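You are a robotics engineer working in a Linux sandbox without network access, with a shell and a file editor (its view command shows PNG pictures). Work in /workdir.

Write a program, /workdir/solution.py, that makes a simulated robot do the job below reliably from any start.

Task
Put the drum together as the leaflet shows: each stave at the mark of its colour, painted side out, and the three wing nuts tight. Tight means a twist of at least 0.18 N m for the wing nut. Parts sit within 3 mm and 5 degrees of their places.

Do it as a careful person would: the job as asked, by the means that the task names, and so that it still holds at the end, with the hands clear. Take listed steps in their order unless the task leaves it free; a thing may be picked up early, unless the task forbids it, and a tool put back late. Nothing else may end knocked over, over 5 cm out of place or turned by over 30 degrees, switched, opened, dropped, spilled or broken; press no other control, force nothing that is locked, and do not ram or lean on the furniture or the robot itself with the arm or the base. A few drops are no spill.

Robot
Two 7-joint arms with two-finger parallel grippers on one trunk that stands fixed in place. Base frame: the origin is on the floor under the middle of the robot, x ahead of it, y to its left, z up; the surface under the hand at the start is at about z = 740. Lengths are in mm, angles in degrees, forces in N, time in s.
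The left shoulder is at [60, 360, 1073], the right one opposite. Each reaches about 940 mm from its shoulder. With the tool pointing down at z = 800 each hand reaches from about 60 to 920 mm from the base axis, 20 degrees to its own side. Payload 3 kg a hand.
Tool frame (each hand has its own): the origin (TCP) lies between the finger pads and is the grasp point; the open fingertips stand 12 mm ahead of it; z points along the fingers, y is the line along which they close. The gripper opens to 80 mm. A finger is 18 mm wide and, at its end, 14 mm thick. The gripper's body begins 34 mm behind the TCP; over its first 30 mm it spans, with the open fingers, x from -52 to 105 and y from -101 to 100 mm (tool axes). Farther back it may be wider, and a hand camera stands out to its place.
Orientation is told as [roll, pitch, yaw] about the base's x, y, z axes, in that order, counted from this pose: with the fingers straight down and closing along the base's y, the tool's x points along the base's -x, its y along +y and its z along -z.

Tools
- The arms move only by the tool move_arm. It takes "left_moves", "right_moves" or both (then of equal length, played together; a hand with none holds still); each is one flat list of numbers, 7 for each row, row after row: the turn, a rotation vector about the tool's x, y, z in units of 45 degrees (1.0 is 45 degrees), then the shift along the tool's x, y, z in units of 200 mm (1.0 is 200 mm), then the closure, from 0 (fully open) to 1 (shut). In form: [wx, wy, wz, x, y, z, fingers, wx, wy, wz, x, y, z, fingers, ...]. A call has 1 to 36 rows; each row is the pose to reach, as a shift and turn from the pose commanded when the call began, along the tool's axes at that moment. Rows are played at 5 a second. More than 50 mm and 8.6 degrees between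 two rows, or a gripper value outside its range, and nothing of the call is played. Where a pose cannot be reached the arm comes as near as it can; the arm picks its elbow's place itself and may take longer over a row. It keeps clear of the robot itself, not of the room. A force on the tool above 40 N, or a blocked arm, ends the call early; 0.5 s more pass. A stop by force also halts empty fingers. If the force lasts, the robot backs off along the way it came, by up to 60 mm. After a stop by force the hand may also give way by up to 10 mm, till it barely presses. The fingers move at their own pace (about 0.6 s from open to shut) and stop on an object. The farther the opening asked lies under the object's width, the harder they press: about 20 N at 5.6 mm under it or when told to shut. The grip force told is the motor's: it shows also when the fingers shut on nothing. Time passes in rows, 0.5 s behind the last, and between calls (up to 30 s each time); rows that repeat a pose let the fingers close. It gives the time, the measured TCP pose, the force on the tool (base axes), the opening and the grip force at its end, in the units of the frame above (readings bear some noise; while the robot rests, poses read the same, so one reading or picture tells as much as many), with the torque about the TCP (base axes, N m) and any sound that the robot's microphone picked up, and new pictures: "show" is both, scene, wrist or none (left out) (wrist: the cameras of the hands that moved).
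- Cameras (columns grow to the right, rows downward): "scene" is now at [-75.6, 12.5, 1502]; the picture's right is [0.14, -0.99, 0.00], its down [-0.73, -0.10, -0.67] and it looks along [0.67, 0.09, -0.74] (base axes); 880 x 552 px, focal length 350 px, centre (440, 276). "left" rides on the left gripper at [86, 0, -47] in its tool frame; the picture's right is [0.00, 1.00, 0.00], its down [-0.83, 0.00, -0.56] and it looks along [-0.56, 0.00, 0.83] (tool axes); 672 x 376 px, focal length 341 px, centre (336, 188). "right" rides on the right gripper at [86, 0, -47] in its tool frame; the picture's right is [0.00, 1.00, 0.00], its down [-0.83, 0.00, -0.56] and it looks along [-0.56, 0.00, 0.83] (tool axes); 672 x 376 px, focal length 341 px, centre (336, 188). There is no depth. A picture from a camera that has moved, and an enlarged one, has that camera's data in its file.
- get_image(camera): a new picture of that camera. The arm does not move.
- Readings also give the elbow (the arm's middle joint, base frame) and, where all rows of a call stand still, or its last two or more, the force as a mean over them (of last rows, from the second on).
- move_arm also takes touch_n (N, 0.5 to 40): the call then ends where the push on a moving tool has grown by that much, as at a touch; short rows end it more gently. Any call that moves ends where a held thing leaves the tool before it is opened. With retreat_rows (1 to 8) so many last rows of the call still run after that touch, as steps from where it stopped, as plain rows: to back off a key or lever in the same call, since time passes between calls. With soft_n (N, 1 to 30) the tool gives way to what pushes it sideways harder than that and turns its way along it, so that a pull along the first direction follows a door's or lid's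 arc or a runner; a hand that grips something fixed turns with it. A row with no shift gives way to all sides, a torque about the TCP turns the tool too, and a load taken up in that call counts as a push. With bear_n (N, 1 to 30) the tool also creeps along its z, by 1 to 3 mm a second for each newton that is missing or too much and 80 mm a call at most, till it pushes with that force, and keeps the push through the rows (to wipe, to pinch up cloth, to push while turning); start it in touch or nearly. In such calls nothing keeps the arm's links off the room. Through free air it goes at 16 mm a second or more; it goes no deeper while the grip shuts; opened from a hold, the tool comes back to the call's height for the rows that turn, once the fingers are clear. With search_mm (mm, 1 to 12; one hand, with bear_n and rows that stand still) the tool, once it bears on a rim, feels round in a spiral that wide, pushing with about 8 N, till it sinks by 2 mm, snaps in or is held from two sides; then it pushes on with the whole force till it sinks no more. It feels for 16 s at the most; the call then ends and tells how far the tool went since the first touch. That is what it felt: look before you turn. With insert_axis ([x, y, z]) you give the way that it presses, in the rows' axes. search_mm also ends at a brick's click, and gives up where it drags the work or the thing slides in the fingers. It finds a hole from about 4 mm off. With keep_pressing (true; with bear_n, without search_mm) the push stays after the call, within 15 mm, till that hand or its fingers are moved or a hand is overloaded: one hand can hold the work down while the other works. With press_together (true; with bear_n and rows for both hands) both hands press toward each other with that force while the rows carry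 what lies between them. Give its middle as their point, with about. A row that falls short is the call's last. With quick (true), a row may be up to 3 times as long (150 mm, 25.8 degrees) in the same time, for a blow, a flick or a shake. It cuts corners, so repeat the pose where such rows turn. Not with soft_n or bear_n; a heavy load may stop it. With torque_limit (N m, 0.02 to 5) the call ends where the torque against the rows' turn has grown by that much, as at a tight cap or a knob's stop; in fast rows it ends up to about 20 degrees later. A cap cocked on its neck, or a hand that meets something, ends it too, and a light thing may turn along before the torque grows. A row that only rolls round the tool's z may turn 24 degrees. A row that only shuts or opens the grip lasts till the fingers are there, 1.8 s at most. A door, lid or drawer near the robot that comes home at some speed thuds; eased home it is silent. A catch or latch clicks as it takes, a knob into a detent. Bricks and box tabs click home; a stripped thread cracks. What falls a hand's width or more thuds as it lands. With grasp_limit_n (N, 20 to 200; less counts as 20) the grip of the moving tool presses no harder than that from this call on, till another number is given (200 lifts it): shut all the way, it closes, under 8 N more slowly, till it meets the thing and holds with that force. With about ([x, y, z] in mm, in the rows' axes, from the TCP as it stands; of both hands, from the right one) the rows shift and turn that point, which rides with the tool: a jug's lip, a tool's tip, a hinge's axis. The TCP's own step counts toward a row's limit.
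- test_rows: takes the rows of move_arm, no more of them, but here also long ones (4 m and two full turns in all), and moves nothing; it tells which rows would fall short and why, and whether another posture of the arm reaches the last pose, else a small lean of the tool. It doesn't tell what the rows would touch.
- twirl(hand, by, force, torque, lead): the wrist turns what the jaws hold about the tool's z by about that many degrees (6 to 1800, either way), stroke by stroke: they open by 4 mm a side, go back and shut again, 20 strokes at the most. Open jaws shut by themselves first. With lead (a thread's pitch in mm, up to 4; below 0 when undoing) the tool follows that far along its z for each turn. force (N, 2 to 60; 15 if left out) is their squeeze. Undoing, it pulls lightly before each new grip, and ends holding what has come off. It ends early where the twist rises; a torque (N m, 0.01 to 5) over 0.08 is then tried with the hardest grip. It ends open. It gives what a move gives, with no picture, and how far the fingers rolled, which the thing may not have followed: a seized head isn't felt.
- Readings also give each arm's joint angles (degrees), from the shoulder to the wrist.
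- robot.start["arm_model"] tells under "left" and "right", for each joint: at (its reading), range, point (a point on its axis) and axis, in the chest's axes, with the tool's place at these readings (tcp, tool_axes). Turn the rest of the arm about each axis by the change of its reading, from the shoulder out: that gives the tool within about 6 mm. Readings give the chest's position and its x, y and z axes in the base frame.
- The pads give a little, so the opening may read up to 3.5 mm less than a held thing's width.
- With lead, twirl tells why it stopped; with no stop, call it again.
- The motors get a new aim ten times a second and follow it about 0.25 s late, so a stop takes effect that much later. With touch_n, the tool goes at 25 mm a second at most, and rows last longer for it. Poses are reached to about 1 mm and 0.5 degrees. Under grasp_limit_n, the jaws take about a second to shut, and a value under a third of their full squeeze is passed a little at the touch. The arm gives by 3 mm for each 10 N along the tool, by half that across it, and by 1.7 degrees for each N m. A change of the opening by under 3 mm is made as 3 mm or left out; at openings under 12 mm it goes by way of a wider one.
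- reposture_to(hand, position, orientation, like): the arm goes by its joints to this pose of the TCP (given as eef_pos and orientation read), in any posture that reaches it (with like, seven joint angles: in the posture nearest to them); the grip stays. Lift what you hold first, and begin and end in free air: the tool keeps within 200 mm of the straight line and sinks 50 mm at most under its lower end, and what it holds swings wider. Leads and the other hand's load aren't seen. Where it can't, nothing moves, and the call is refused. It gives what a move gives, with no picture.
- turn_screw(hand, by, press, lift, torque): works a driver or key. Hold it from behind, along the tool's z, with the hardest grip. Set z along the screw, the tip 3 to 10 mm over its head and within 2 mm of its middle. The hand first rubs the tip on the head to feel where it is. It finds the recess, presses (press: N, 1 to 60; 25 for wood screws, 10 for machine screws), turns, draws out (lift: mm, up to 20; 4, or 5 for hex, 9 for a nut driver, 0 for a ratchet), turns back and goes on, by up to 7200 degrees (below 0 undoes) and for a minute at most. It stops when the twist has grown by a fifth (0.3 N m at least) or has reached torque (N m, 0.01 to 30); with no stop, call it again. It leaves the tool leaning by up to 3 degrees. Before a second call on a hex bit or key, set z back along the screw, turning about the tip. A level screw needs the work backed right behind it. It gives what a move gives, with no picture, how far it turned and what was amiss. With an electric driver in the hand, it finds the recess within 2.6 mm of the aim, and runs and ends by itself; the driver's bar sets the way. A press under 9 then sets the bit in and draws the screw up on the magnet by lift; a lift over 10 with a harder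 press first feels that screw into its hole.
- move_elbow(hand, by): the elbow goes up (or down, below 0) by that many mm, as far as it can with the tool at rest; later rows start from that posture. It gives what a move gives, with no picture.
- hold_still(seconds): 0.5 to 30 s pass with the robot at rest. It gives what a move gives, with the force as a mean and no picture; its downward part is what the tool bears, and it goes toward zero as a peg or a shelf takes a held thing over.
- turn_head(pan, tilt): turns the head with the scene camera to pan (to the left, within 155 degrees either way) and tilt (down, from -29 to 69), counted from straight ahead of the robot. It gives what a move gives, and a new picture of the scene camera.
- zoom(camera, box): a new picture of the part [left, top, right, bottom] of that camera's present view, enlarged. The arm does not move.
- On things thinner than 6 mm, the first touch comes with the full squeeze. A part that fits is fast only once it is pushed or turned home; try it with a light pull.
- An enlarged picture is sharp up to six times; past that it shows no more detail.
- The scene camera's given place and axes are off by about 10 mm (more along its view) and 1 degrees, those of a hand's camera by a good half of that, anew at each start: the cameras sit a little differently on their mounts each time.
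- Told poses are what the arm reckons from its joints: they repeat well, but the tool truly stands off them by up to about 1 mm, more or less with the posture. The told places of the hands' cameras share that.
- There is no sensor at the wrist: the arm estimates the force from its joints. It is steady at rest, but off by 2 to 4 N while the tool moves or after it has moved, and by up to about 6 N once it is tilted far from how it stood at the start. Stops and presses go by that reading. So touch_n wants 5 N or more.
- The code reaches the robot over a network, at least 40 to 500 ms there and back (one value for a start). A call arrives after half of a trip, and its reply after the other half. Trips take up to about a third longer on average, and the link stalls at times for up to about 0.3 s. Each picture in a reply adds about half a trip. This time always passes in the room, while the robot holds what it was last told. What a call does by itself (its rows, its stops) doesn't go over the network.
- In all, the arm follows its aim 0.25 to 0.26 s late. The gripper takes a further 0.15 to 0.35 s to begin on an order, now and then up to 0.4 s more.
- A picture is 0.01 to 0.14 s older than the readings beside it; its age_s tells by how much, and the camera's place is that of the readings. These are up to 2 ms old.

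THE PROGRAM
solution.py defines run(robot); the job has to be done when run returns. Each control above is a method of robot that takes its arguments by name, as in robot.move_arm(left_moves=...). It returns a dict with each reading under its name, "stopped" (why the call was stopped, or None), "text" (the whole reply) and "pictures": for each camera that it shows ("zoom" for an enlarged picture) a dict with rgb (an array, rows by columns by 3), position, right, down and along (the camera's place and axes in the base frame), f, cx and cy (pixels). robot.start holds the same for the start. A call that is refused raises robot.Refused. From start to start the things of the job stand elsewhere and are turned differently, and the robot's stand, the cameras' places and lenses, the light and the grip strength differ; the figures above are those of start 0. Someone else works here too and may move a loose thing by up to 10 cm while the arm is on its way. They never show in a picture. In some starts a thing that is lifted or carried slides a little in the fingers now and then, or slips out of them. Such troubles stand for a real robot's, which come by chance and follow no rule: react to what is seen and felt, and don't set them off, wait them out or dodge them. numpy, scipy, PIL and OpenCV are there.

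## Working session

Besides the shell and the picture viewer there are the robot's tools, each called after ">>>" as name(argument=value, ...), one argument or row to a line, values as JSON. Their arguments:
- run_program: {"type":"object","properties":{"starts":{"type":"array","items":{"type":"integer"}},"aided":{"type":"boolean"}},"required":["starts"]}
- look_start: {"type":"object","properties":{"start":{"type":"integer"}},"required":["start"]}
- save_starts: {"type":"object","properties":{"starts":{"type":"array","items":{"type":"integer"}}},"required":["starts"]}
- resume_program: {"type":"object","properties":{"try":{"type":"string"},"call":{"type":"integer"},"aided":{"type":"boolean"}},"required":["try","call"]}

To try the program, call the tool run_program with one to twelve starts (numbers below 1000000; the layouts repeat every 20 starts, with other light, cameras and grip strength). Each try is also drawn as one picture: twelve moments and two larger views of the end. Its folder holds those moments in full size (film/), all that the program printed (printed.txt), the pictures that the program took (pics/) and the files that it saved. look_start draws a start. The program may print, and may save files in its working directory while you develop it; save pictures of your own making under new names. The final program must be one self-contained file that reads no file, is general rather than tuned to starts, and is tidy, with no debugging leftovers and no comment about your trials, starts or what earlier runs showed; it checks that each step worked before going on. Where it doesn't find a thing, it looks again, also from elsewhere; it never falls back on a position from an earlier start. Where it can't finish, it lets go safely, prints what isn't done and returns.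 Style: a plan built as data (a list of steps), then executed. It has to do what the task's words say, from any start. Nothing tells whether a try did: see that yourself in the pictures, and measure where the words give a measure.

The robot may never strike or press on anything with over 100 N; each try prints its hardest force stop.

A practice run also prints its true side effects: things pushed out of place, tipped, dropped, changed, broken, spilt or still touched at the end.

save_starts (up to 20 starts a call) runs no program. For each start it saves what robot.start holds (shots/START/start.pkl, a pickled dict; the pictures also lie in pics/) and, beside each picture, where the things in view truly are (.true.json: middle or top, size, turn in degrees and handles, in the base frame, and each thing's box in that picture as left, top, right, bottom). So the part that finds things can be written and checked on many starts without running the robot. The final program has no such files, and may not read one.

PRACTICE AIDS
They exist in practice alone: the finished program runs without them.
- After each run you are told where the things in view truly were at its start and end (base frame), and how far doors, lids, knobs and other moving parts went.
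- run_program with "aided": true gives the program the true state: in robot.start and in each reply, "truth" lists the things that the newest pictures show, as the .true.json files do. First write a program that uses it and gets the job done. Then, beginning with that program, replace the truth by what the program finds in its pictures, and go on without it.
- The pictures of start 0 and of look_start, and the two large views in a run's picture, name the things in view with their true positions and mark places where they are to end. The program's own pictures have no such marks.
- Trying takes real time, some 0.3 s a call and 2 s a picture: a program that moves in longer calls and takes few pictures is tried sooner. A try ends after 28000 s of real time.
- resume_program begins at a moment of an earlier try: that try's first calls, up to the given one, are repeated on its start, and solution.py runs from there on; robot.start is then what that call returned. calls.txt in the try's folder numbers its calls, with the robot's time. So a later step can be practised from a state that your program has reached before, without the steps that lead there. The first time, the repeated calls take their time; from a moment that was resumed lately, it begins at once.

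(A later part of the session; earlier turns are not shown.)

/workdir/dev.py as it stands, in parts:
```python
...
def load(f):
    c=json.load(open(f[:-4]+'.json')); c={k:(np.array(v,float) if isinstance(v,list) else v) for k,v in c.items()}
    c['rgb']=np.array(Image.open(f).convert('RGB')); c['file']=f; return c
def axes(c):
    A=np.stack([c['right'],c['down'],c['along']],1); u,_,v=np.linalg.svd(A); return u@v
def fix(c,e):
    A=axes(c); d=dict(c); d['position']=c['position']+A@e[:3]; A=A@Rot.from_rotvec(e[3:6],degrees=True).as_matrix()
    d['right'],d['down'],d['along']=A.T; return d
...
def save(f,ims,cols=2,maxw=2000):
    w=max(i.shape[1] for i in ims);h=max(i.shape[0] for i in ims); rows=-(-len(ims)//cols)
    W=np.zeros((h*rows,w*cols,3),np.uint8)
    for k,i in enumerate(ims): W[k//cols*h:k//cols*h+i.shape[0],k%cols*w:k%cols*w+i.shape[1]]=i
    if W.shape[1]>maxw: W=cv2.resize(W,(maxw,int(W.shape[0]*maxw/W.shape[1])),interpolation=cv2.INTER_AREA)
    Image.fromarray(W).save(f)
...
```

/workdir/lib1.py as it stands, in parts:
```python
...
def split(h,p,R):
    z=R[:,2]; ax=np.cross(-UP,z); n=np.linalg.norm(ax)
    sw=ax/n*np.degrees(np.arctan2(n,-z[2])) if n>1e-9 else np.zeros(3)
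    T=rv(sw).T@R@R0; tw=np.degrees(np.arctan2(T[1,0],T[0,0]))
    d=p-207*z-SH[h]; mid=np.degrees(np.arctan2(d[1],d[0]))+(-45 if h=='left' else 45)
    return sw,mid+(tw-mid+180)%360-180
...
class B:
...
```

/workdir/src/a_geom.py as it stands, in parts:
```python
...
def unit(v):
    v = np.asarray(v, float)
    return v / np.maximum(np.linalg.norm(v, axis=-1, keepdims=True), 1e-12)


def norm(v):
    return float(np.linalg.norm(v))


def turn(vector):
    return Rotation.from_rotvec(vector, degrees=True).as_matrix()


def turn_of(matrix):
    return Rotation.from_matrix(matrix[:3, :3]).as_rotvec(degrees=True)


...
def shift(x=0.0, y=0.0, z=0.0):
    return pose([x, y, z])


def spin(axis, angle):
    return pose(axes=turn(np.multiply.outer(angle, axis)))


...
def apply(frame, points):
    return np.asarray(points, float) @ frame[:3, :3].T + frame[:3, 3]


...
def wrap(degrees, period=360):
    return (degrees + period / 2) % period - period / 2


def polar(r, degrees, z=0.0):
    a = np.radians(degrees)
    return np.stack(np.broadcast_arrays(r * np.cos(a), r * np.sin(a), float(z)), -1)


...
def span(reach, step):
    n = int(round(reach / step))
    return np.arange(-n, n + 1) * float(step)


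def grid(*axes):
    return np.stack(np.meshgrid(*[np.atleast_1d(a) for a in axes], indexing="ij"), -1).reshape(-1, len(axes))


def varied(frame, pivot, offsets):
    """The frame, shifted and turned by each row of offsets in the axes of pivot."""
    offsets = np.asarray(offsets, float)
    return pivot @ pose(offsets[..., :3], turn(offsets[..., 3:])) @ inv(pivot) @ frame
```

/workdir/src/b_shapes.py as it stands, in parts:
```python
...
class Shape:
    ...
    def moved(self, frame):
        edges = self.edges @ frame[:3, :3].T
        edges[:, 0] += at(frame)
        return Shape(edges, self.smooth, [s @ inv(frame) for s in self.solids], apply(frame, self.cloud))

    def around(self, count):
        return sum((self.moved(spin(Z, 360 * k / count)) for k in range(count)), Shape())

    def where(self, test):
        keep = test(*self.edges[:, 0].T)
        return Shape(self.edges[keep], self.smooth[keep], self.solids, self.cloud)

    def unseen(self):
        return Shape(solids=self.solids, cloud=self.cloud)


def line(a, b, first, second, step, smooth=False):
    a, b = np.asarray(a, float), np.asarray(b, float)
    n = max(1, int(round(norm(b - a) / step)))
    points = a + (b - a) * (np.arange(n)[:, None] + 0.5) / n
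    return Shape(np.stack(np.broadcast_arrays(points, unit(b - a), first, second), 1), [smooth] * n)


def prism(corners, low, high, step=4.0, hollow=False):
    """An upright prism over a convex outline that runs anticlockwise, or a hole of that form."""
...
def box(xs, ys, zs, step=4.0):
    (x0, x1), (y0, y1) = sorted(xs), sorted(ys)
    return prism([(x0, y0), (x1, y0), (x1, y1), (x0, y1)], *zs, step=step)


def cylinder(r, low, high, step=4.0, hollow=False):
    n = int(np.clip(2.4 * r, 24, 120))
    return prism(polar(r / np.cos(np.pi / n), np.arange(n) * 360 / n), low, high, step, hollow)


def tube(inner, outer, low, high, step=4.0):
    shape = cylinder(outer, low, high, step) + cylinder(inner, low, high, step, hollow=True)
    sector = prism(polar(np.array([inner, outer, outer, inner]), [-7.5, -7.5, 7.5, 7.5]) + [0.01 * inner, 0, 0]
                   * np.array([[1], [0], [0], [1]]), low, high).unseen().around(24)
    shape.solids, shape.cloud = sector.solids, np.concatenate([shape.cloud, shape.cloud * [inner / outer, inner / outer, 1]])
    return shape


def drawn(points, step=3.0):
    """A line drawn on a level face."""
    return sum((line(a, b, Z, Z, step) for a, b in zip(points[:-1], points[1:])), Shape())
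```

View /workdir/v/a.png

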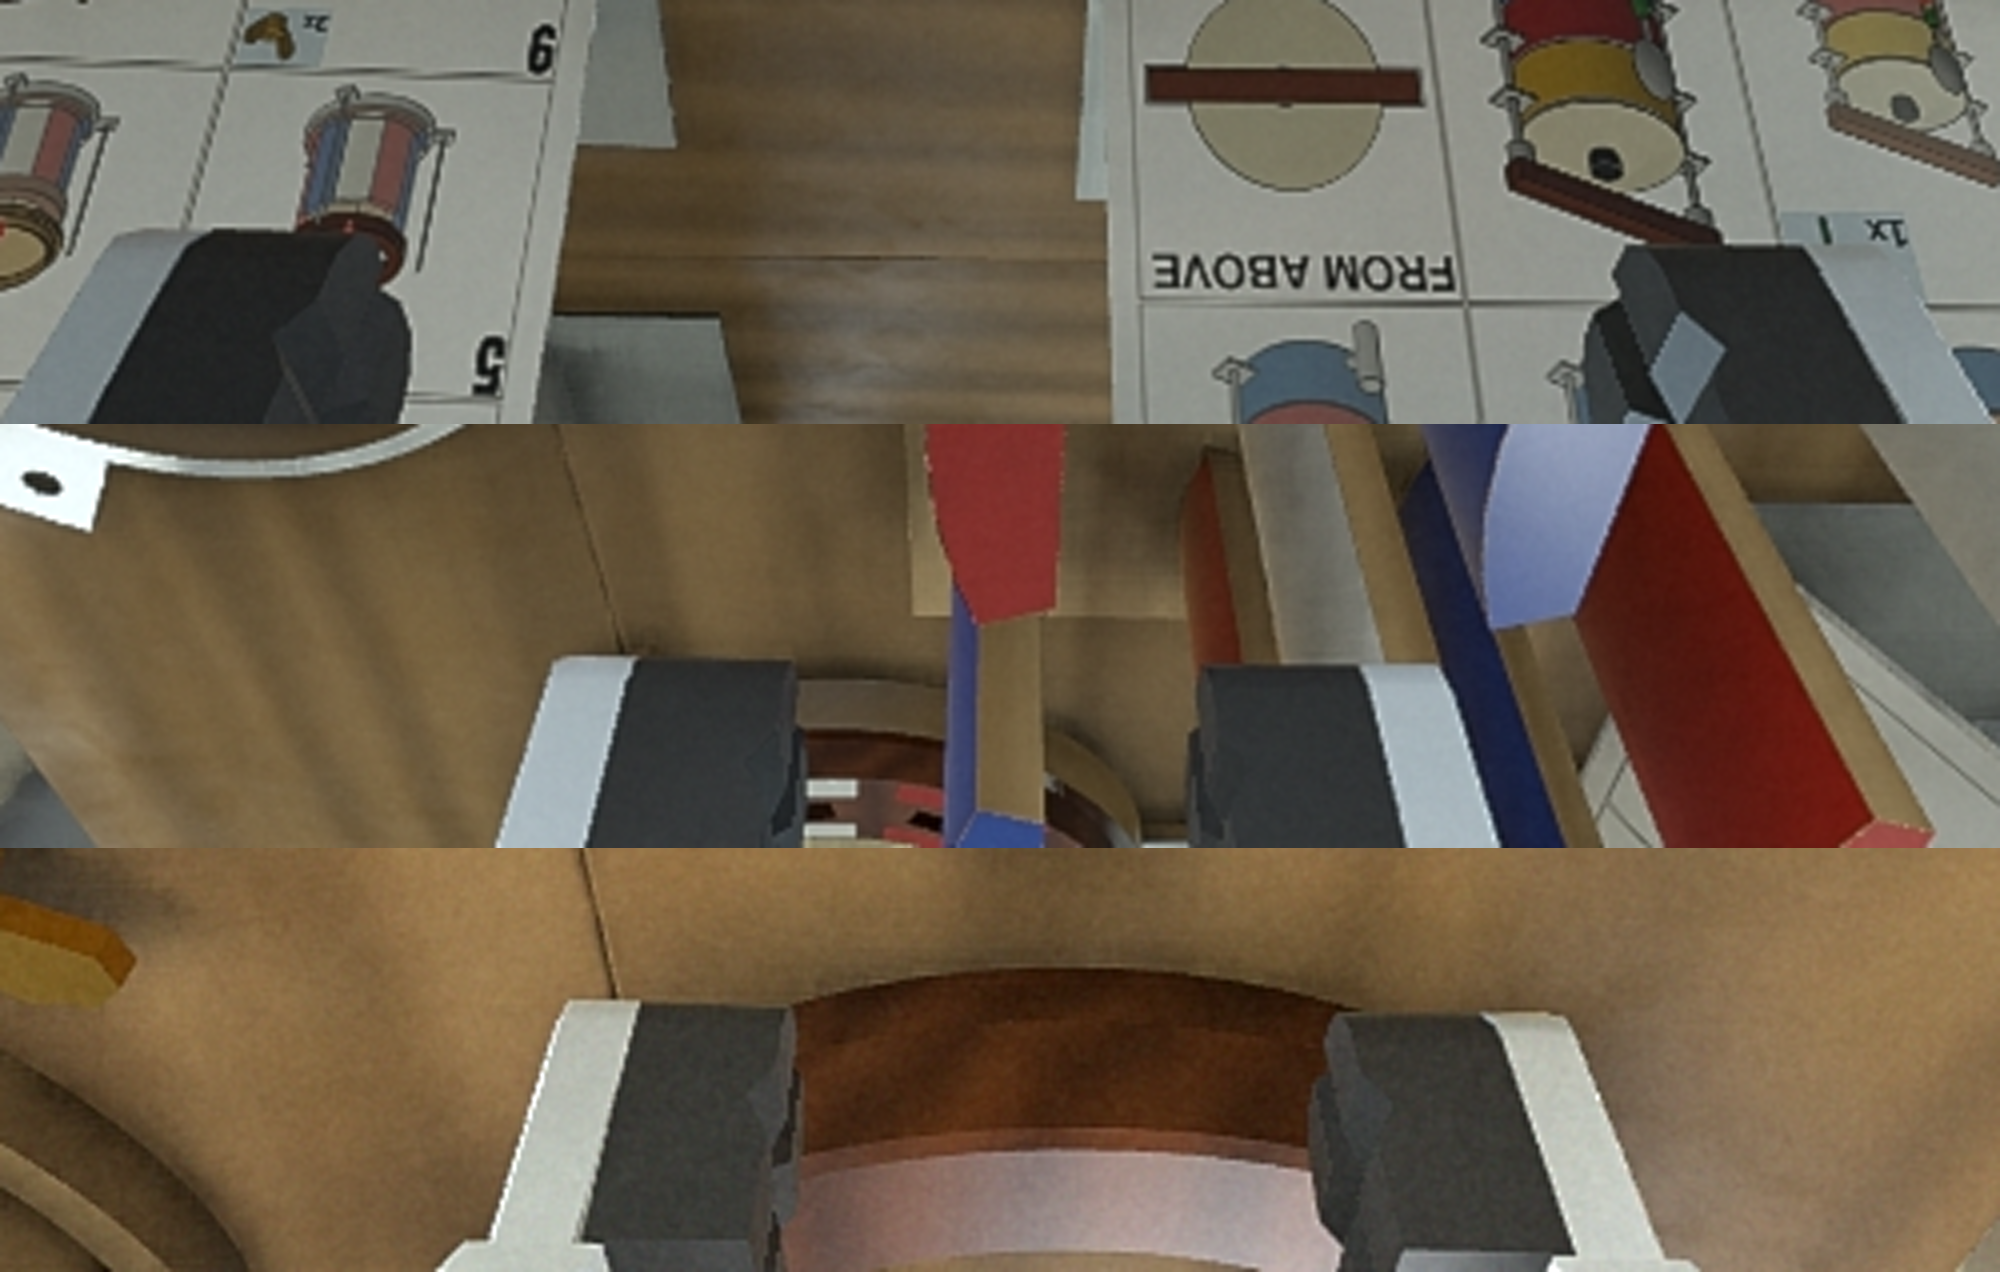

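```bash
cd /workdir && python - <<'EOF'
s=open('src/b_shapes.py').read()
a=s.index('def tube('); b=s.index('def drawn(')
s=s[:a]+'''def tube(inner, outer, low, high, step=4.0):
    shape = cylinder(outer, low, high, step) + cylinder(inner, low, high, step, hollow=True)
    radii = np.array([1.01 * inner, outer, outer, 1.01 * inner])
    sectors = prism(polar(radii, [-7.5, -7.5, 7.5, 7.5]), low, high).unseen().around(24)
    shape.solids = sectors.solids
    shape.cloud = np.concatenate([shape.cloud, shape.cloud * [inner / outer, inner / outer, 1]])
    return shape


'''+s[b:]
s+='''BASE_HEIGHT, SLOT_RADIUS, ROD_RADIUS, ROD_HEIGHT = 26.4, 63.3, 99.0, 200.0
STAVE_LENGTH, TENON = 120.0, 12.0
RACK_HEIGHT, RACK_PLACES = 20.0, grid([-78, 0, 78], [-46, 0, 46])


def base_shape():
    """Origin on the table under the axis, x toward a rod."""
    top = BASE_HEIGHT
    slot = drawn([[59.7, -12, top], [66.8, -12, top], [66.8, 12, top], [59.7, 12, top], [59.7, -12, top]])
    arc = np.linspace(-16.2, 16.2, 9)
    for inner, outer in (51.5, 58.1), (71.1, 79.0):
        slot += drawn(np.concatenate([polar(inner, arc, top), polar(outer, arc[::-1], top), polar(inner, arc[:1], top)]))
    ear = box((86, 111), (-12.5, 12.5), (0, 3)).where(lambda x, y, z: (x > 88) & (z > 2.9))
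    rod = cylinder(3, 12, ROD_HEIGHT - 0.7).where(lambda x, y, z: z > 13).moved(shift(ROD_RADIUS))
    return slot.moved(spin(Z, 20)).around(9) + (ear + rod).around(3) + tube(50, 80, 0, top).unseen() \\
        + cylinder(85, 0, 15).unseen()


def stave_shape():
    """Origin in the middle of the top end, z up along it, y out of the painted side."""
    outline = np.vstack([[[-20.9, 58, 0], [20.9, 58, 0]], polar(69, np.linspace(70.2, 109.8, 11))]) - [0, 63.5, 0]
    tenon = box((-11.5, 11.5), (-3.2, 2.8), (-STAVE_LENGTH - TENON, -STAVE_LENGTH), 2.5)
    return prism(outline, -STAVE_LENGTH, 0, 2.5) + tenon.where(lambda x, y, z: z < -STAVE_LENGTH - 1)


def nut_shape():
    """Origin under the barrel, z along the thread, the wings along y."""
    outline = [(8.4, 2.7), (12, 4), (20, 14), (20, 21), (17, 24), (12, 23), (6, 11)]
    wing = prism(outline, -1.75, 1.75, 1.5).moved(pose(axes=np.column_stack([Y, Z, X])))
    return cylinder(8.5, 0, 11, 1.5) + cylinder(3.3, 0, 11, hollow=True).where(lambda x, y, z: abs(z - 5.5) > 5) \\
        + wing.where(lambda x, y, z: (y > 8.7) | (z > 11.2)).around(2)


def hoop_shape():
    """Origin under the middle, x toward an ear."""
    ear = box((84, 111), (-12.5, 12.5), (13, 16), 2.5).where(lambda x, y, z: (x > 86) & (z > 15.9))
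    hole = cylinder(3.8, 13, 16, hollow=True).where(lambda x, y, z: z > 15.9).moved(shift(ROD_RADIUS))
    wall = tube(79.7, 85.1, 0, 16).where(
        lambda x, y, z: (abs(wrap(np.degrees(np.arctan2(y, x)), 120)) > 9) | (np.hypot(x, y) < 82))
    return wall + (ear + hole).around(3)


def fingers_shape(opening):
    """The fingers in the tool's frame, with the edges that the hand's camera sees of them."""
    y = opening / 2
    finger = line([8.8, y + 1, 12], [8.8, y + 13, 12], X, X, 1) + line([8.8, y + 9.5, -6], [8.8, y + 9.5, 11], X, X, 1)
    finger += box((-8.8, 8.8), (y + 0.5, y + 14), (-7.3, 12)).unseen()
    finger += box((-10.5, 10.5), (y + 2, y + 24), (-34, -7.3)).unseen()
    return finger + finger.moved(pose(axes=np.diag([1.0, -1.0, 1.0])))


BASE, STAVE, NUT, HOOP = base_shape(), stave_shape(), nut_shape(), hoop_shape()
RING = tube(56.6, 78, 0, 21)
HEAD = tube(70.4, 76.5, 8.7, 22) + cylinder(86.3, 0, 8.7)
BUFFER = cylinder(10, 0, 12, 1.5) + cylinder(3.5, 0, 12, hollow=True).where(lambda x, y, z: abs(z - 6) > 5.9)
RACK = box((-110, 110), (-70, 70), (0, RACK_HEIGHT), 6)


'''
open('src/b_shapes.py','w').write(s)
EOF
cat > src/c_vision.py <<'EOF'
# ---------------------------------------------------------------- vision


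class Body:
    """A thing with a shape. Its pose is in the base frame, or in the tool's frame while a hand holds it."""

    def __init__(self, kind, shape, frame, hand=None):
        self.kind, self.shape, self.pose, self.hand = kind, shape, frame, hand
        self.colour, self.placed, self.known = None, False, True

    @property
    def name(self):
        return f"{self.colour} {self.kind}" if self.colour else self.kind


class Mount:
    """How a camera truly sits, from where it is told to be and in its own axes."""

    def __init__(self):
        self.pose = np.eye(4)


class View:
    """A picture, with the poses of the tools and the fingers' openings at its time."""

    def __init__(self, picture, mount, tools=None, openings=None):
        self.rgb = np.asarray(picture["rgb"])
        self.f, self.centre = float(picture["f"]), np.array([picture["cx"], picture["cy"]], float)
        u, _, v = np.linalg.svd(np.column_stack([picture[k] for k in ("right", "down", "along")]))
        self.told, self.mount, self.tools = pose(picture["position"], u @ v), mount, tools or {}
        self.fingers = [Body("fingers", fingers_shape(w), np.eye(4), hand) for hand, w in (openings or {}).items()]
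        self.size = np.array(self.rgb.shape[1::-1])
        self.image = cv2.GaussianBlur(np.sqrt(self.rgb.astype(np.float32) + 8) * 20, (0, 0), 0.6)
        self.fields = {}

    @property
    def pose(self):
        return self.told @ self.mount.pose

    def carrier(self, body):
        return self.tools[body.hand] if body.hand else np.eye(4)

    def pixels(self, local):
        return self.centre + self.f * local[..., :2] / np.maximum(local[..., 2:], 1)

    def project(self, points):
        return self.pixels(apply(inv(self.pose), points))

    def inside(self, pixels, margin=3):
        return ((pixels > margin) & (pixels < self.size - margin)).all(-1)

    def rays(self, pixels):
        flat = (np.asarray(pixels, float) - self.centre) / self.f
        return np.concatenate([flat, np.ones_like(flat[..., :1])], -1) @ self.pose[:3, :3].T

    def on_level(self, pixels, height):
        rays = self.rays(pixels)
        return at(self.pose) + rays * (height - self.pose[2, 3]) / np.minimum(rays[..., 2:], -1e-3)

    def scale(self, point):
        """Pixels to the mm at that point."""
        return self.f / max(apply(inv(self.pose), point)[2], 30)

    def read(self, image, pixels):
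        spots = (np.clip(pixels, -9, 9000) - 0.5).astype(np.float32)
        return cv2.remap(image, spots[..., 0], spots[..., 1], cv2.INTER_LINEAR, borderMode=cv2.BORDER_REPLICATE)

    def field(self, blur):
        """Nearness to edges, with their direction as a doubled angle, so that clutter cancels."""
        if 0 not in self.fields:
            smooth = cv2.GaussianBlur(self.image, (0, 0), 0.9)
            dx, dy = (cv2.Sobel(smooth, cv2.CV_32F, *order) / 8 for order in ((1, 0), (0, 1)))
            xx, yy, xy = ((a * b).sum(2) / 3 for a, b in ((dx, dx), (dy, dy), (dx, dy)))
            power = np.sqrt(xx + yy) + 1e-6
            floor = max(2.5 * float(np.median(power)), 1.2)
            thin = cv2.Canny((dx * 16).astype(np.int16), (dy * 16).astype(np.int16), 16 * floor, 24 * floor, L2gradient=True)
            weight = (thin > 0) * np.minimum(1, power / (2 * floor)) / power ** 2
            self.fields[0] = np.dstack([(xx - yy) * weight, 2 * xy * weight]).astype(np.float32)
        blur = round(1.3 ** round(np.log(max(blur, 1)) / np.log(1.3)), 2)
        if blur not in self.fields:
            field = cv2.GaussianBlur(self.fields[0], (0, 0), blur) * np.float32(2.5 * blur)
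            self.fields[blur] = field / np.maximum(1, np.hypot(field[..., :1], field[..., 1:]))
        return self.fields[blur]

    def hidden(self, points, bodies, own=None):
        """Which points lie behind the solids of these bodies or behind the fingers."""
        eye, out = at(self.pose), np.zeros(len(points), bool)
        for body in list(bodies) + self.fingers:
            if not body.shape.solids or not body.known or not len(points):
                continue
            back = inv(self.carrier(body) @ body.pose)
            planes = np.concatenate(body.shape.solids)
            first = np.cumsum([0] + [len(s) for s in body.shape.solids[:-1]])
            source = apply(back, eye)
            rays = apply(back, points) - source
            middle = body.shape.cloud.mean(0)
            size = np.linalg.norm(body.shape.cloud - middle, axis=1).max() + 3
            near = np.linalg.norm(np.cross(unit(rays), middle - source), axis=1) < size
            if near.any():
                room = -planes[:, 3] - planes[:, :3] @ source - (0.3 if body is own else 0)
                slope = rays[near] @ planes[:, :3].T
                reach = room / np.where(abs(slope) < 1e-9, 1e-9, slope)
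                enter = np.maximum.reduceat(np.where(slope <= -1e-9, reach, 0), first, 1)
                leave = np.minimum.reduceat(np.where(slope > -1e-9, reach, 0.997), first, 1)
                out[near] |= (np.maximum(enter, 0) < np.minimum(leave, 0.997)).any(1)
        return out

    def showing(self, body, others):
        """The body's edge samples that this view should show."""
        frame = self.carrier(body) @ body.pose
        edges = body.shape.edges
        keep = facing(edges, body.shape.smooth, apply(inv(frame), at(self.pose)))
        local = apply(inv(self.pose) @ frame, edges[:, 0])
        edges = edges[keep & self.inside(self.pixels(local)) & (local[:, 2] > 20)]
        blockers = [b for b in others if b is not body] + [body]
        return edges[~self.hidden(apply(frame, edges[:, 0]), blockers, body)]

    def colour(self, points, others=()):
        """The middling colour at those of the points that are in sight, or None."""
        pixels = self.project(points)
        pixels = pixels[self.inside(pixels) & ~self.hidden(points, others)]
        return np.median(self.read(self.rgb, pixels[None])[0], 0) if len(pixels) > 2 else None


def facing(edges, smooth, eyes):
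    """Which edge samples can show from each eye, all in the shape's own frame."""
    first, second = (eyes @ edges[:, k].T > (edges[:, 0] * edges[:, k]).sum(1) for k in (2, 3))
    return np.where(smooth, first != second, first | second)


def tint(rgb):
    """Log ratios of red and of blue to green."""
    logs = np.log(np.asarray(rgb, np.float32) + 4)
    return logs[..., [0, 2]] - logs[..., 1:2]


def paint_of(rgb):
    if rgb is None:
        return None
    paints = {"red": (1.25, -0.1), "white": (0.0, -0.05), "blue": (-0.5, 0.6), None: (0.3, -0.55)}
    return min(paints, key=lambda name: norm(tint(rgb) - paints[name]))


def scores(view, body, frames, blur, edges=None, most=160):
    """For each pose of the body, how well its edges lie on the picture's, from -1 to 1.

    Without edges, those are taken that face the camera in each pose.
    """
    world = view.carrier(body) @ frames
    free = edges is None
    if free:
        edges = body.shape.edges[~body.shape.smooth]
    edges = edges[np.random.default_rng(0).permutation(len(edges))[:most]].astype(np.float32)
    out = np.zeros(len(frames))
    if len(edges) < 6:
        return out
    field = view.field(blur * view.scale(apply(world[len(world) // 2], edges[:, 0].mean(0))))
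    for start in range(0, len(frames), 2000):
        local = (inv(view.pose) @ world[start:start + 2000]).astype(np.float32)
        points = local[:, :3, :3] @ edges[:, 0].T + local[:, :3, 3:]
        ways = local[:, :3, :3] @ edges[:, 1].T
        du, dv = (ways[:, k] * points[:, 2] - points[:, k] * ways[:, 2] for k in (0, 1))
        pixels = view.pixels(points.transpose(0, 2, 1))
        seen = facing(edges, False, at(inv(local))) if free else np.ones(du.shape, bool)
        use = seen & view.inside(pixels) & (points[:, 2] > 20)
        near = view.read(field, pixels)
        agree = (near[..., 0] * (dv * dv - du * du) - near[..., 1] * 2 * du * dv) / (du * du + dv * dv + 1e-6)
        out[start:start + 2000] = (agree * use).sum(1) / np.maximum(use.sum(1), 0.5 * seen.sum(1) + 1)
    return out


def peaks(frames, values, count, apart, points):
    """The best poses, leaving out those that carry the points to within apart of a better one."""
    spots = frames[:, :3, :3] @ np.transpose(points) + frames[:, :3, 3:]
    values, out = values.copy(), []
    while len(out) < count and values.max() > 0:
        best = int(values.argmax())
        out.append(frames[best])
        values[np.linalg.norm(spots - spots[best], axis=1).max(1) < apart] = 0
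    return out


def support(views, body, others):
    """How much of what should show of the body does show, up to 1; 0 where too little is in sight."""
    total = count = 0
    for view in views:
        edges = view.showing(body, others)
        total += len(edges) * scores(view, body, body.pose[None], 0.45, edges, 600)[0]
        count += len(edges)
    return total / max(count, 30)


def edge_candidates(view, body, edges, reach):
    """For each sample: its pixel, its normal, and the offsets and weights of the picture's edges along that."""
    frame = inv(view.pose) @ view.carrier(body) @ body.pose
    local = apply(frame, edges[:, 0])
    pixels = view.pixels(local)
    along = unit(view.pixels(local + 0.05 * edges[:, 1] @ frame[:3, :3].T) - pixels)
    across = along[:, ::-1] * [1, -1]
    reach = np.clip(reach * view.f / local[:, 2], 2, 30)
    steps = span(reach.max() + 3, 0.5)
    spots = pixels[:, None] + steps[:, None] * across[:, None]
    profile = sum(view.read(view.image, spots + k * along[:, None]) for k in (-2, -1, 0, 1, 2)) / 5
    slope = np.linalg.norm(ndimage.gaussian_filter1d(profile, 1.4, axis=1, order=1, mode="nearest"), axis=2)
    before, here, after = slope[:, :-2], slope[:, 1:-1], slope[:, 2:]
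    strength = here * ((here > before) & (here >= after) & (abs(steps[1:-1]) <= reach[:, None]))
    offset = steps[1:-1] + 0.25 * (before - after) / np.minimum(before - 2 * here + after, -1e-6)
    best = np.argsort(-strength, 1)[:, :4]
    strength, offset = np.take_along_axis(strength, best, 1), np.take_along_axis(offset, best, 1)
    return pixels, across, offset, strength ** 2 / (strength ** 2 + 3.0 ** 2), reach


def fit(views, bodies, free, others=(), reaches=(3, 1.5, 0.8)):
    """Moves bodies and cameras till the bodies' edges lie on the pictures' edges.

    free maps each body or mount that may move to (pivot, spread): a frame in which it shifts and
    turns, and how far it is likely to along and about those axes. Returns the spreads that remain.
    """
    things = list(free)
    first = [t.pose for t in things]
    spread = np.maximum(np.concatenate([free[t][1] for t in things]), 1e-4)
    state, others = np.zeros(len(spread)), list(dict.fromkeys(list(others) + list(bodies)))
    for reach in reaches:
        found = []
        for view in views:
            for body in list(bodies) + [f for f in view.fingers if view.mount in free]:
                edges = view.showing(body, others)
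                if len(edges):
                    found.append((view, body, edges[:, 0], *edge_candidates(view, body, edges, reach)))
        for narrow in 0.5, 0.4, 0.3, 0.25:
            normal, pull = np.diag(spread ** -2.0), -state / spread ** 2
            for view, body, points, pixels, across, offset, weight, width in found:
                world = apply(view.carrier(body) @ body.pose, points)
                local = apply(inv(view.pose), world)
                miss = offset - ((view.pixels(local) - pixels) * across).sum(1)[:, None]
                sigma = np.maximum(narrow * width, 0.6)
                share = weight * np.exp(-0.5 * (miss / sigma[:, None]) ** 2)
                share /= share.sum(1, keepdims=True) + 0.15
                slope = np.column_stack([across, -(across * local[:, :2]).sum(1) / local[:, 2]]) * view.f / local[:, 2:]
                slope = slope @ view.pose[:3, :3].T
                rows = np.zeros((len(points), len(state)))
                for thing, carrier, sign in (body, view.carrier(body), 1), (view.mount, view.told, -1):
                    if thing in free:
                        k = 6 * things.index(thing)
                        pivot = carrier @ free[thing][0]
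                        lever = np.cross(world - apply(pivot, state[k:k + 3]), slope) * np.pi / 180
                        rows[:, k:k + 6] = sign * np.hstack([slope @ pivot[:3, :3], lever @ pivot[:3, :3]])
                trust = 1 / (1.5 + 0.1 * sigma ** 2)
                normal += rows.T @ (rows * (share.sum(1) * trust)[:, None])
                pull += rows.T @ ((share * miss).sum(1) * trust)
            state += np.linalg.solve(normal, pull)
            for k, thing in enumerate(things):
                thing.pose = varied(first[k], free[thing][0], state[6 * k:6 * k + 6])
    return dict(zip(things, np.sqrt(np.diag(np.linalg.inv(normal))).reshape(-1, 6)))


EOF
cat > dv.py <<'EOF'
import json, glob, time, pickle, sys, os
from PIL import Image
for _f in sorted(glob.glob('/workdir/src/*.py')): exec(compile(open(_f).read(),_f,'exec'))
import dev
from dev import load, save, mosaic_of
np.set_printoptions(precision=2,suppress=True,linewidth=170)
def overlay(v,bodies,others=(),s=2,crop=True,col=(0,255,0),pad=25,maxw=1000,fingers=False):
    pts=[]
    for b in list(bodies)+(v.fingers if fingers else []):
        e=v.showing(b,list(others)+list(bodies)); pts.append(v.project(apply(v.carrier(b)@b.pose,e[:,0])))
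    pts=np.concatenate(pts); lo=np.zeros(2,int); hi=v.size
    if crop and len(pts): lo=np.maximum(pts.min(0)-pad,0).astype(int); hi=np.minimum(pts.max(0)+pad,v.size).astype(int)
    s=maxw/max(hi[0]-lo[0],(hi[1]-lo[1])*1.2)
    im=cv2.resize(v.rgb[lo[1]:hi[1],lo[0]:hi[0]],None,fx=s,fy=s,interpolation=cv2.INTER_CUBIC)
    im=(255*(im/255.)**.75).astype(np.uint8)
    for u in pts: cv2.circle(im,tuple(np.round(((u-lo)*s-.5)*16).astype(int).tolist()),18,col,-1,cv2.LINE_AA,4)
    return im
def mount(e):
    m=Mount(); m.pose=pose(e[:3],turn(e[3:6])); return m
def six(T): return np.r_[at(T),turn_of(T)]
NOM=pose([86,0,-47.2],np.column_stack([[0,1,0],[-.8274,0,-.5616],[-.5616,0,.8274]]))
def hview(f,m,w=None):
    c=load(f); v=View(c,m); h='left' if 'left' in f else 'right'
    return View(c,m,{h:v.told@inv(NOM)},{h:w} if w is not None else None)
EOF
cat > t1.py <<'EOF'
from dv import *
he=np.load('he1.npy'); M={'right':mount(he[:6]),'left':mount(he[6:12])}
fs=sorted(glob.glob('runs/009_start0/pics/*_right.png'))[1:9]+sorted(glob.glob('runs/009_start0/pics/*_left.png'))[1:9]
V=[hview(f,M['left' if 'left' in f else 'right']) for f in fs]
b=Body('base',BASE,pose([629.4,6.04,740.05]))
print(len(BASE.edges),len(STAVE.edges),len(NUT.edges),len(HOOP.edges),len(RING.edges),len(HEAD.edges))
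t=time.time()
r=fit(V,[b],{b:(pose(at(b.pose)),[3,3,3,.1,.1,3])}); print(time.time()-t,six(b.pose),r[b])
print([round(support([v],b,[]),2) for v in V])
save('v/a.png',[overlay(V[i],[b]) for i in (0,1,4,6)],2)
EOF
python t1.py
```

```text
2556 440 412 1490 1680 1680
0.5176875591278076 [629.35   5.82 739.86   0.06   0.1    0.01] [0.02 0.02 0.03 0.01 0.01 0.01]
[np.float64(0.61), np.float64(0.49), np.float64(0.6), np.float64(0.62), np.float64(0.39), np.float64(0.53), np.float64(0.54), np.float64(0.55), np.float64(0.57), np.float64(0.49), np.float64(0.56), np.float64(0.56), np.float64(0.51), np.float64(0.58), np.float64(0.57), np.float64(0.53)]
```

View /workdir/v/a.png

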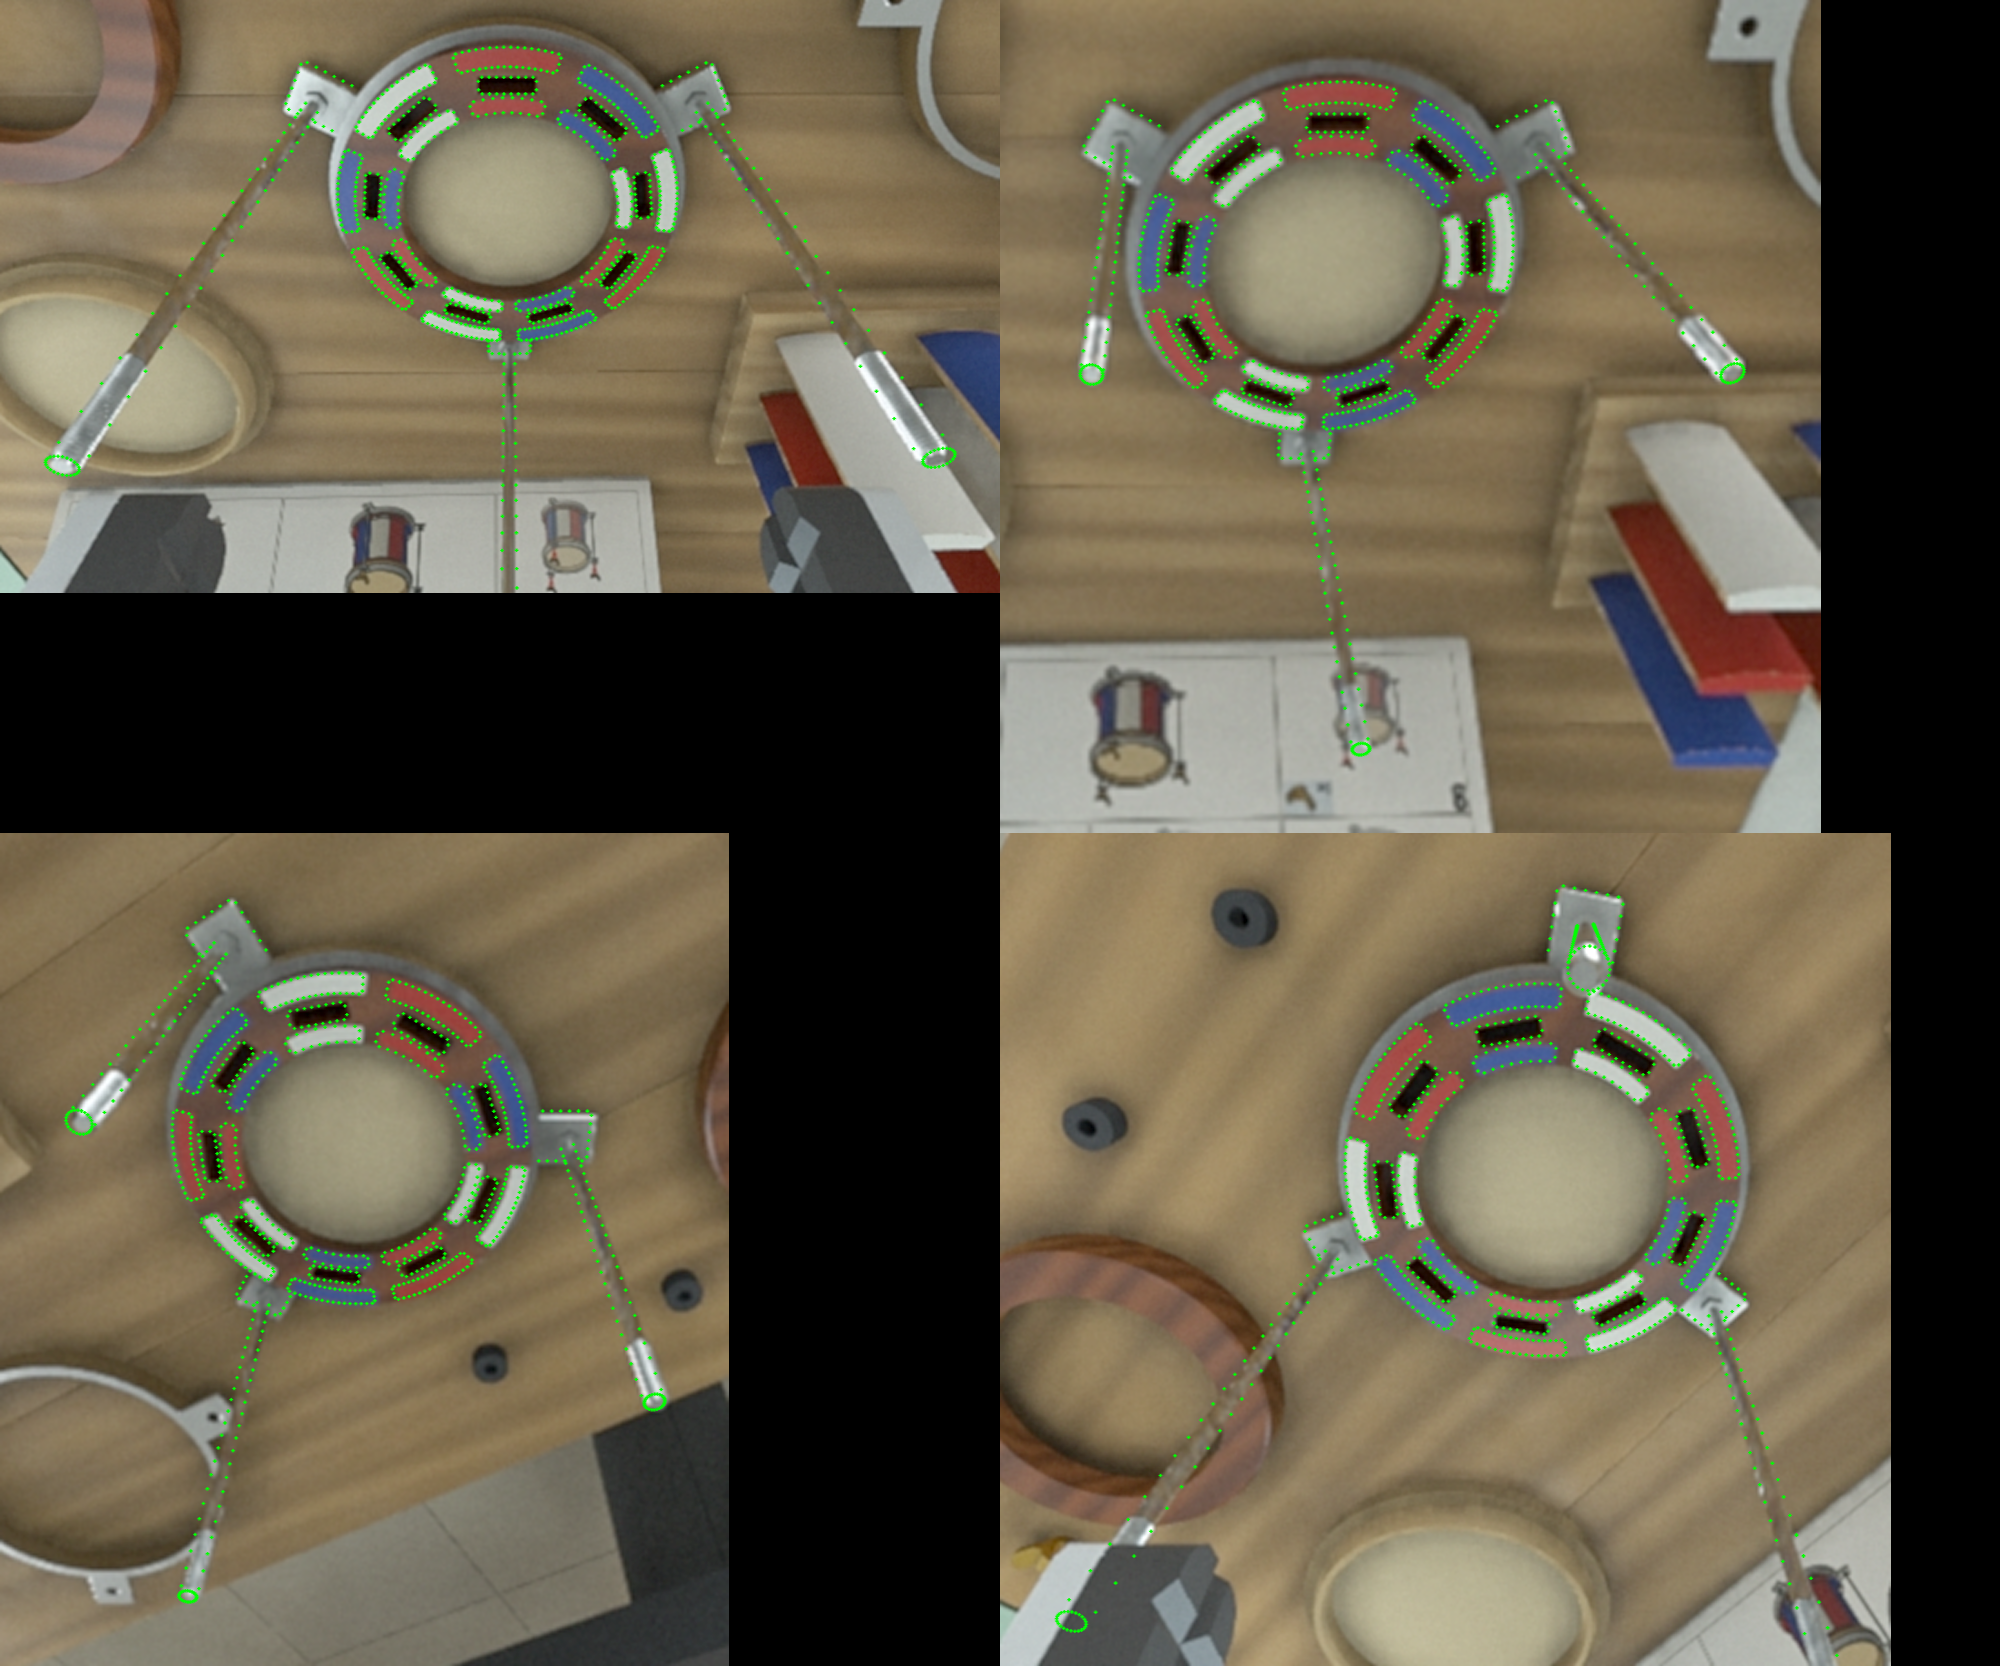

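```bash
cd /workdir && cat >> dv.py <<'EOF'
def tune(make,P,data,refit=None,reaches=(2,1.5,1,.7,.7,.7)):
    """data: list of (view, body, others); make(**P)->shape"""
    keys=list(P)
    for reach in reaches:
        sh=make(**P)
        for v,b,o in data: b.shape=sh
        if refit: refit()
        D=[]
        for k in keys:
            s2=make(**{**P,k:P[k]+1e-4}); D.append((s2.edges[:,0]-sh.edges[:,0])/1e-4)
        D=np.stack(D,1); idx={tuple(e[:2].ravel().round(6)):i for i,e in enumerate(sh.edges)}
        A=[];B=[];W=[]
        for v,b,o in data:
            e=v.showing(b,o)
            if not len(e): continue
            ii=[idx[tuple(x[:2].ravel().round(6))] for x in e]
            px,ac,off,w,wd=edge_candidates(v,b,e,reach)
            F=v.carrier(b)@b.pose
            J=np.stack([((v.project(apply(F,e[:,0]+1e-3*D[ii,k]))-px)*ac).sum(1)/1e-3 for k in range(len(keys))],1)
            sh_=w*np.exp(-.5*(off/(wd[:,None]*.45))**2); sh_/=sh_.sum(1,keepdims=True)+.15
            A.append(J); W.append(sh_.sum(1)); B.append((sh_*off).sum(1))
        A=np.concatenate(A);W=np.concatenate(W);B=np.concatenate(B)
        N=A.T@(A*W[:,None])+np.eye(len(keys))*.5
        d=np.linalg.solve(N,A.T@B)
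        for k,x in zip(keys,d): P[k]+=x
    print({k:round(float(x),2) for k,x in P.items()}); print('last',d.round(2))
    return P
EOF
cat > t1.py <<'EOF'
from dv import *
he=np.load('he1.npy'); M={'right':mount(he[:6]),'left':mount(he[6:12])}
fs=sorted(glob.glob('runs/009_start0/pics/*_right.png'))[1:9]+sorted(glob.glob('runs/009_start0/pics/*_left.png'))[1:9]
V=[hview(f,M['left' if 'left' in f else 'right'],80) for f in fs]
Zs=[]
for f,v in zip(fs,V):
    z=f[:-len(f.split('/')[-1])]+'%03d_zoom.png'%(int(f.split('/')[-1][:3])+1)
    Zs.append(View(load(z),v.mount,v.tools,{list(v.tools)[0]:80}))
b=Body('base',BASE,pose([629.4,6.04,740.05]))
def mk(top,s0,s1,sw,a0,a1,b0,b1,ha,er,ew,ez,rr,r1,r2,tip,hz,hr):
    slot = drawn([[s0, -sw, top], [s1, -sw, top], [s1, sw, top], [s0, sw, top], [s0, -sw, top]])
    arc = np.linspace(-ha, ha, 9)
    for inner, outer in (a0, a1), (b0, b1):
        slot += drawn(np.concatenate([polar(inner, arc, top), polar(outer, arc[::-1], top), polar(inner, arc[:1], top)]))
    ear = box((86, er), (-ew, ew), (0, ez)).where(lambda x, y, z: (x > 88) & (z > 2.9))
    rod = (cylinder(r1, 20, 168).where(lambda x, y, z: (z > 21)&(z<167))+cylinder(r2, 170, tip,2).where(lambda x, y, z: z > 171)).moved(shift(rr))
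    return slot.moved(spin(Z, 20)).around(9) + (ear + rod).around(3) + tube(50, 80, 0, top).unseen() + cylinder(hr, 0, hz).where(lambda x,y,z:z>hz-.01)
P=dict(top=26.4,s0=59.7,s1=66.8,sw=12,a0=51.5,a1=58.1,b0=71.1,b1=79,ha=16.2,er=111,ew=12.5,ez=6,rr=99,r1=2.7,r2=3,tip=199.4,hz=15,hr=85)
for v in Zs: v.fingers=[Body('f',f.shape.unseen(),f.pose,f.hand) for f in v.fingers]
# each view gets its own small correction
for v in Zs: m=Mount(); m.pose=v.mount.pose.copy(); v.mount=m
def refit():
    for v in Zs: fit([v],[b],{v.mount:(v.mount.pose,[.3]*3+[.1]*3)},reaches=(1,))
tune(mk,P,[(v,b,[]) for v in Zs],refit)
def mf(x,y1,y2,tip,sl):
    y=40
    f=line([x, y + 1, tip], [x, y + 13, tip], X, X, 1) + line([x, y + y1+sl, -6], [x, y + y1, 11], X, X, 1)+line([x, y + y2+sl, -6], [x, y + y2, 10], X, X, 1)
    return f + f.moved(pose(axes=np.diag([1.0, -1.0, 1.0])))
for h in HANDS:
    D=[(v,Body('f',None,np.eye(4),h),[]) for v in V if h in v.tools]
    for v,_,_ in D: v.fingers=[]
    tune(lambda **k:mf(x=8.8,**k),dict(y1=9.5,y2=14,tip=12,sl=0),D)
    if h=='left': ims=[overlay(D[0][0],[D[0][1]])]
ims+=[overlay(D[0][0],[D[0][1]])]
save('v/a.png',[overlay(Zs[i],[b]) for i in (0,1)]+ims,2)
EOF
python t1.py
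```

```text
{'top': 26.3, 's0': 59.89, 's1': 66.82, 'sw': 11.93, 'a0': 51.49, 'a1': 58.17, 'b0': 71.16, 'b1': 79.23, 'ha': 16.2, 'er': 110.77, 'ew': 11.98, 'ez': 7.71, 'rr': 98.84, 'r1': 2.67, 'r2': 2.82, 'tip': 198.79, 'hz': 16.04, 'hr': 85.01}
last [-0.01  0.    0.    0.    0.    0.    0.    0.   -0.    0.01  0.   -0.   -0.    0.01  0.02 -0.04  0.    0.01]
{'y1': 8.92, 'y2': 14.05, 'tip': 11.46, 'sl': 0.3}
last [-0.01 -0.02 -0.08  0.01]
{'y1': 8.98, 'y2': 14.0, 'tip': 11.49, 'sl': 0.25}
last [ 0.   -0.   -0.01 -0.  ]
```

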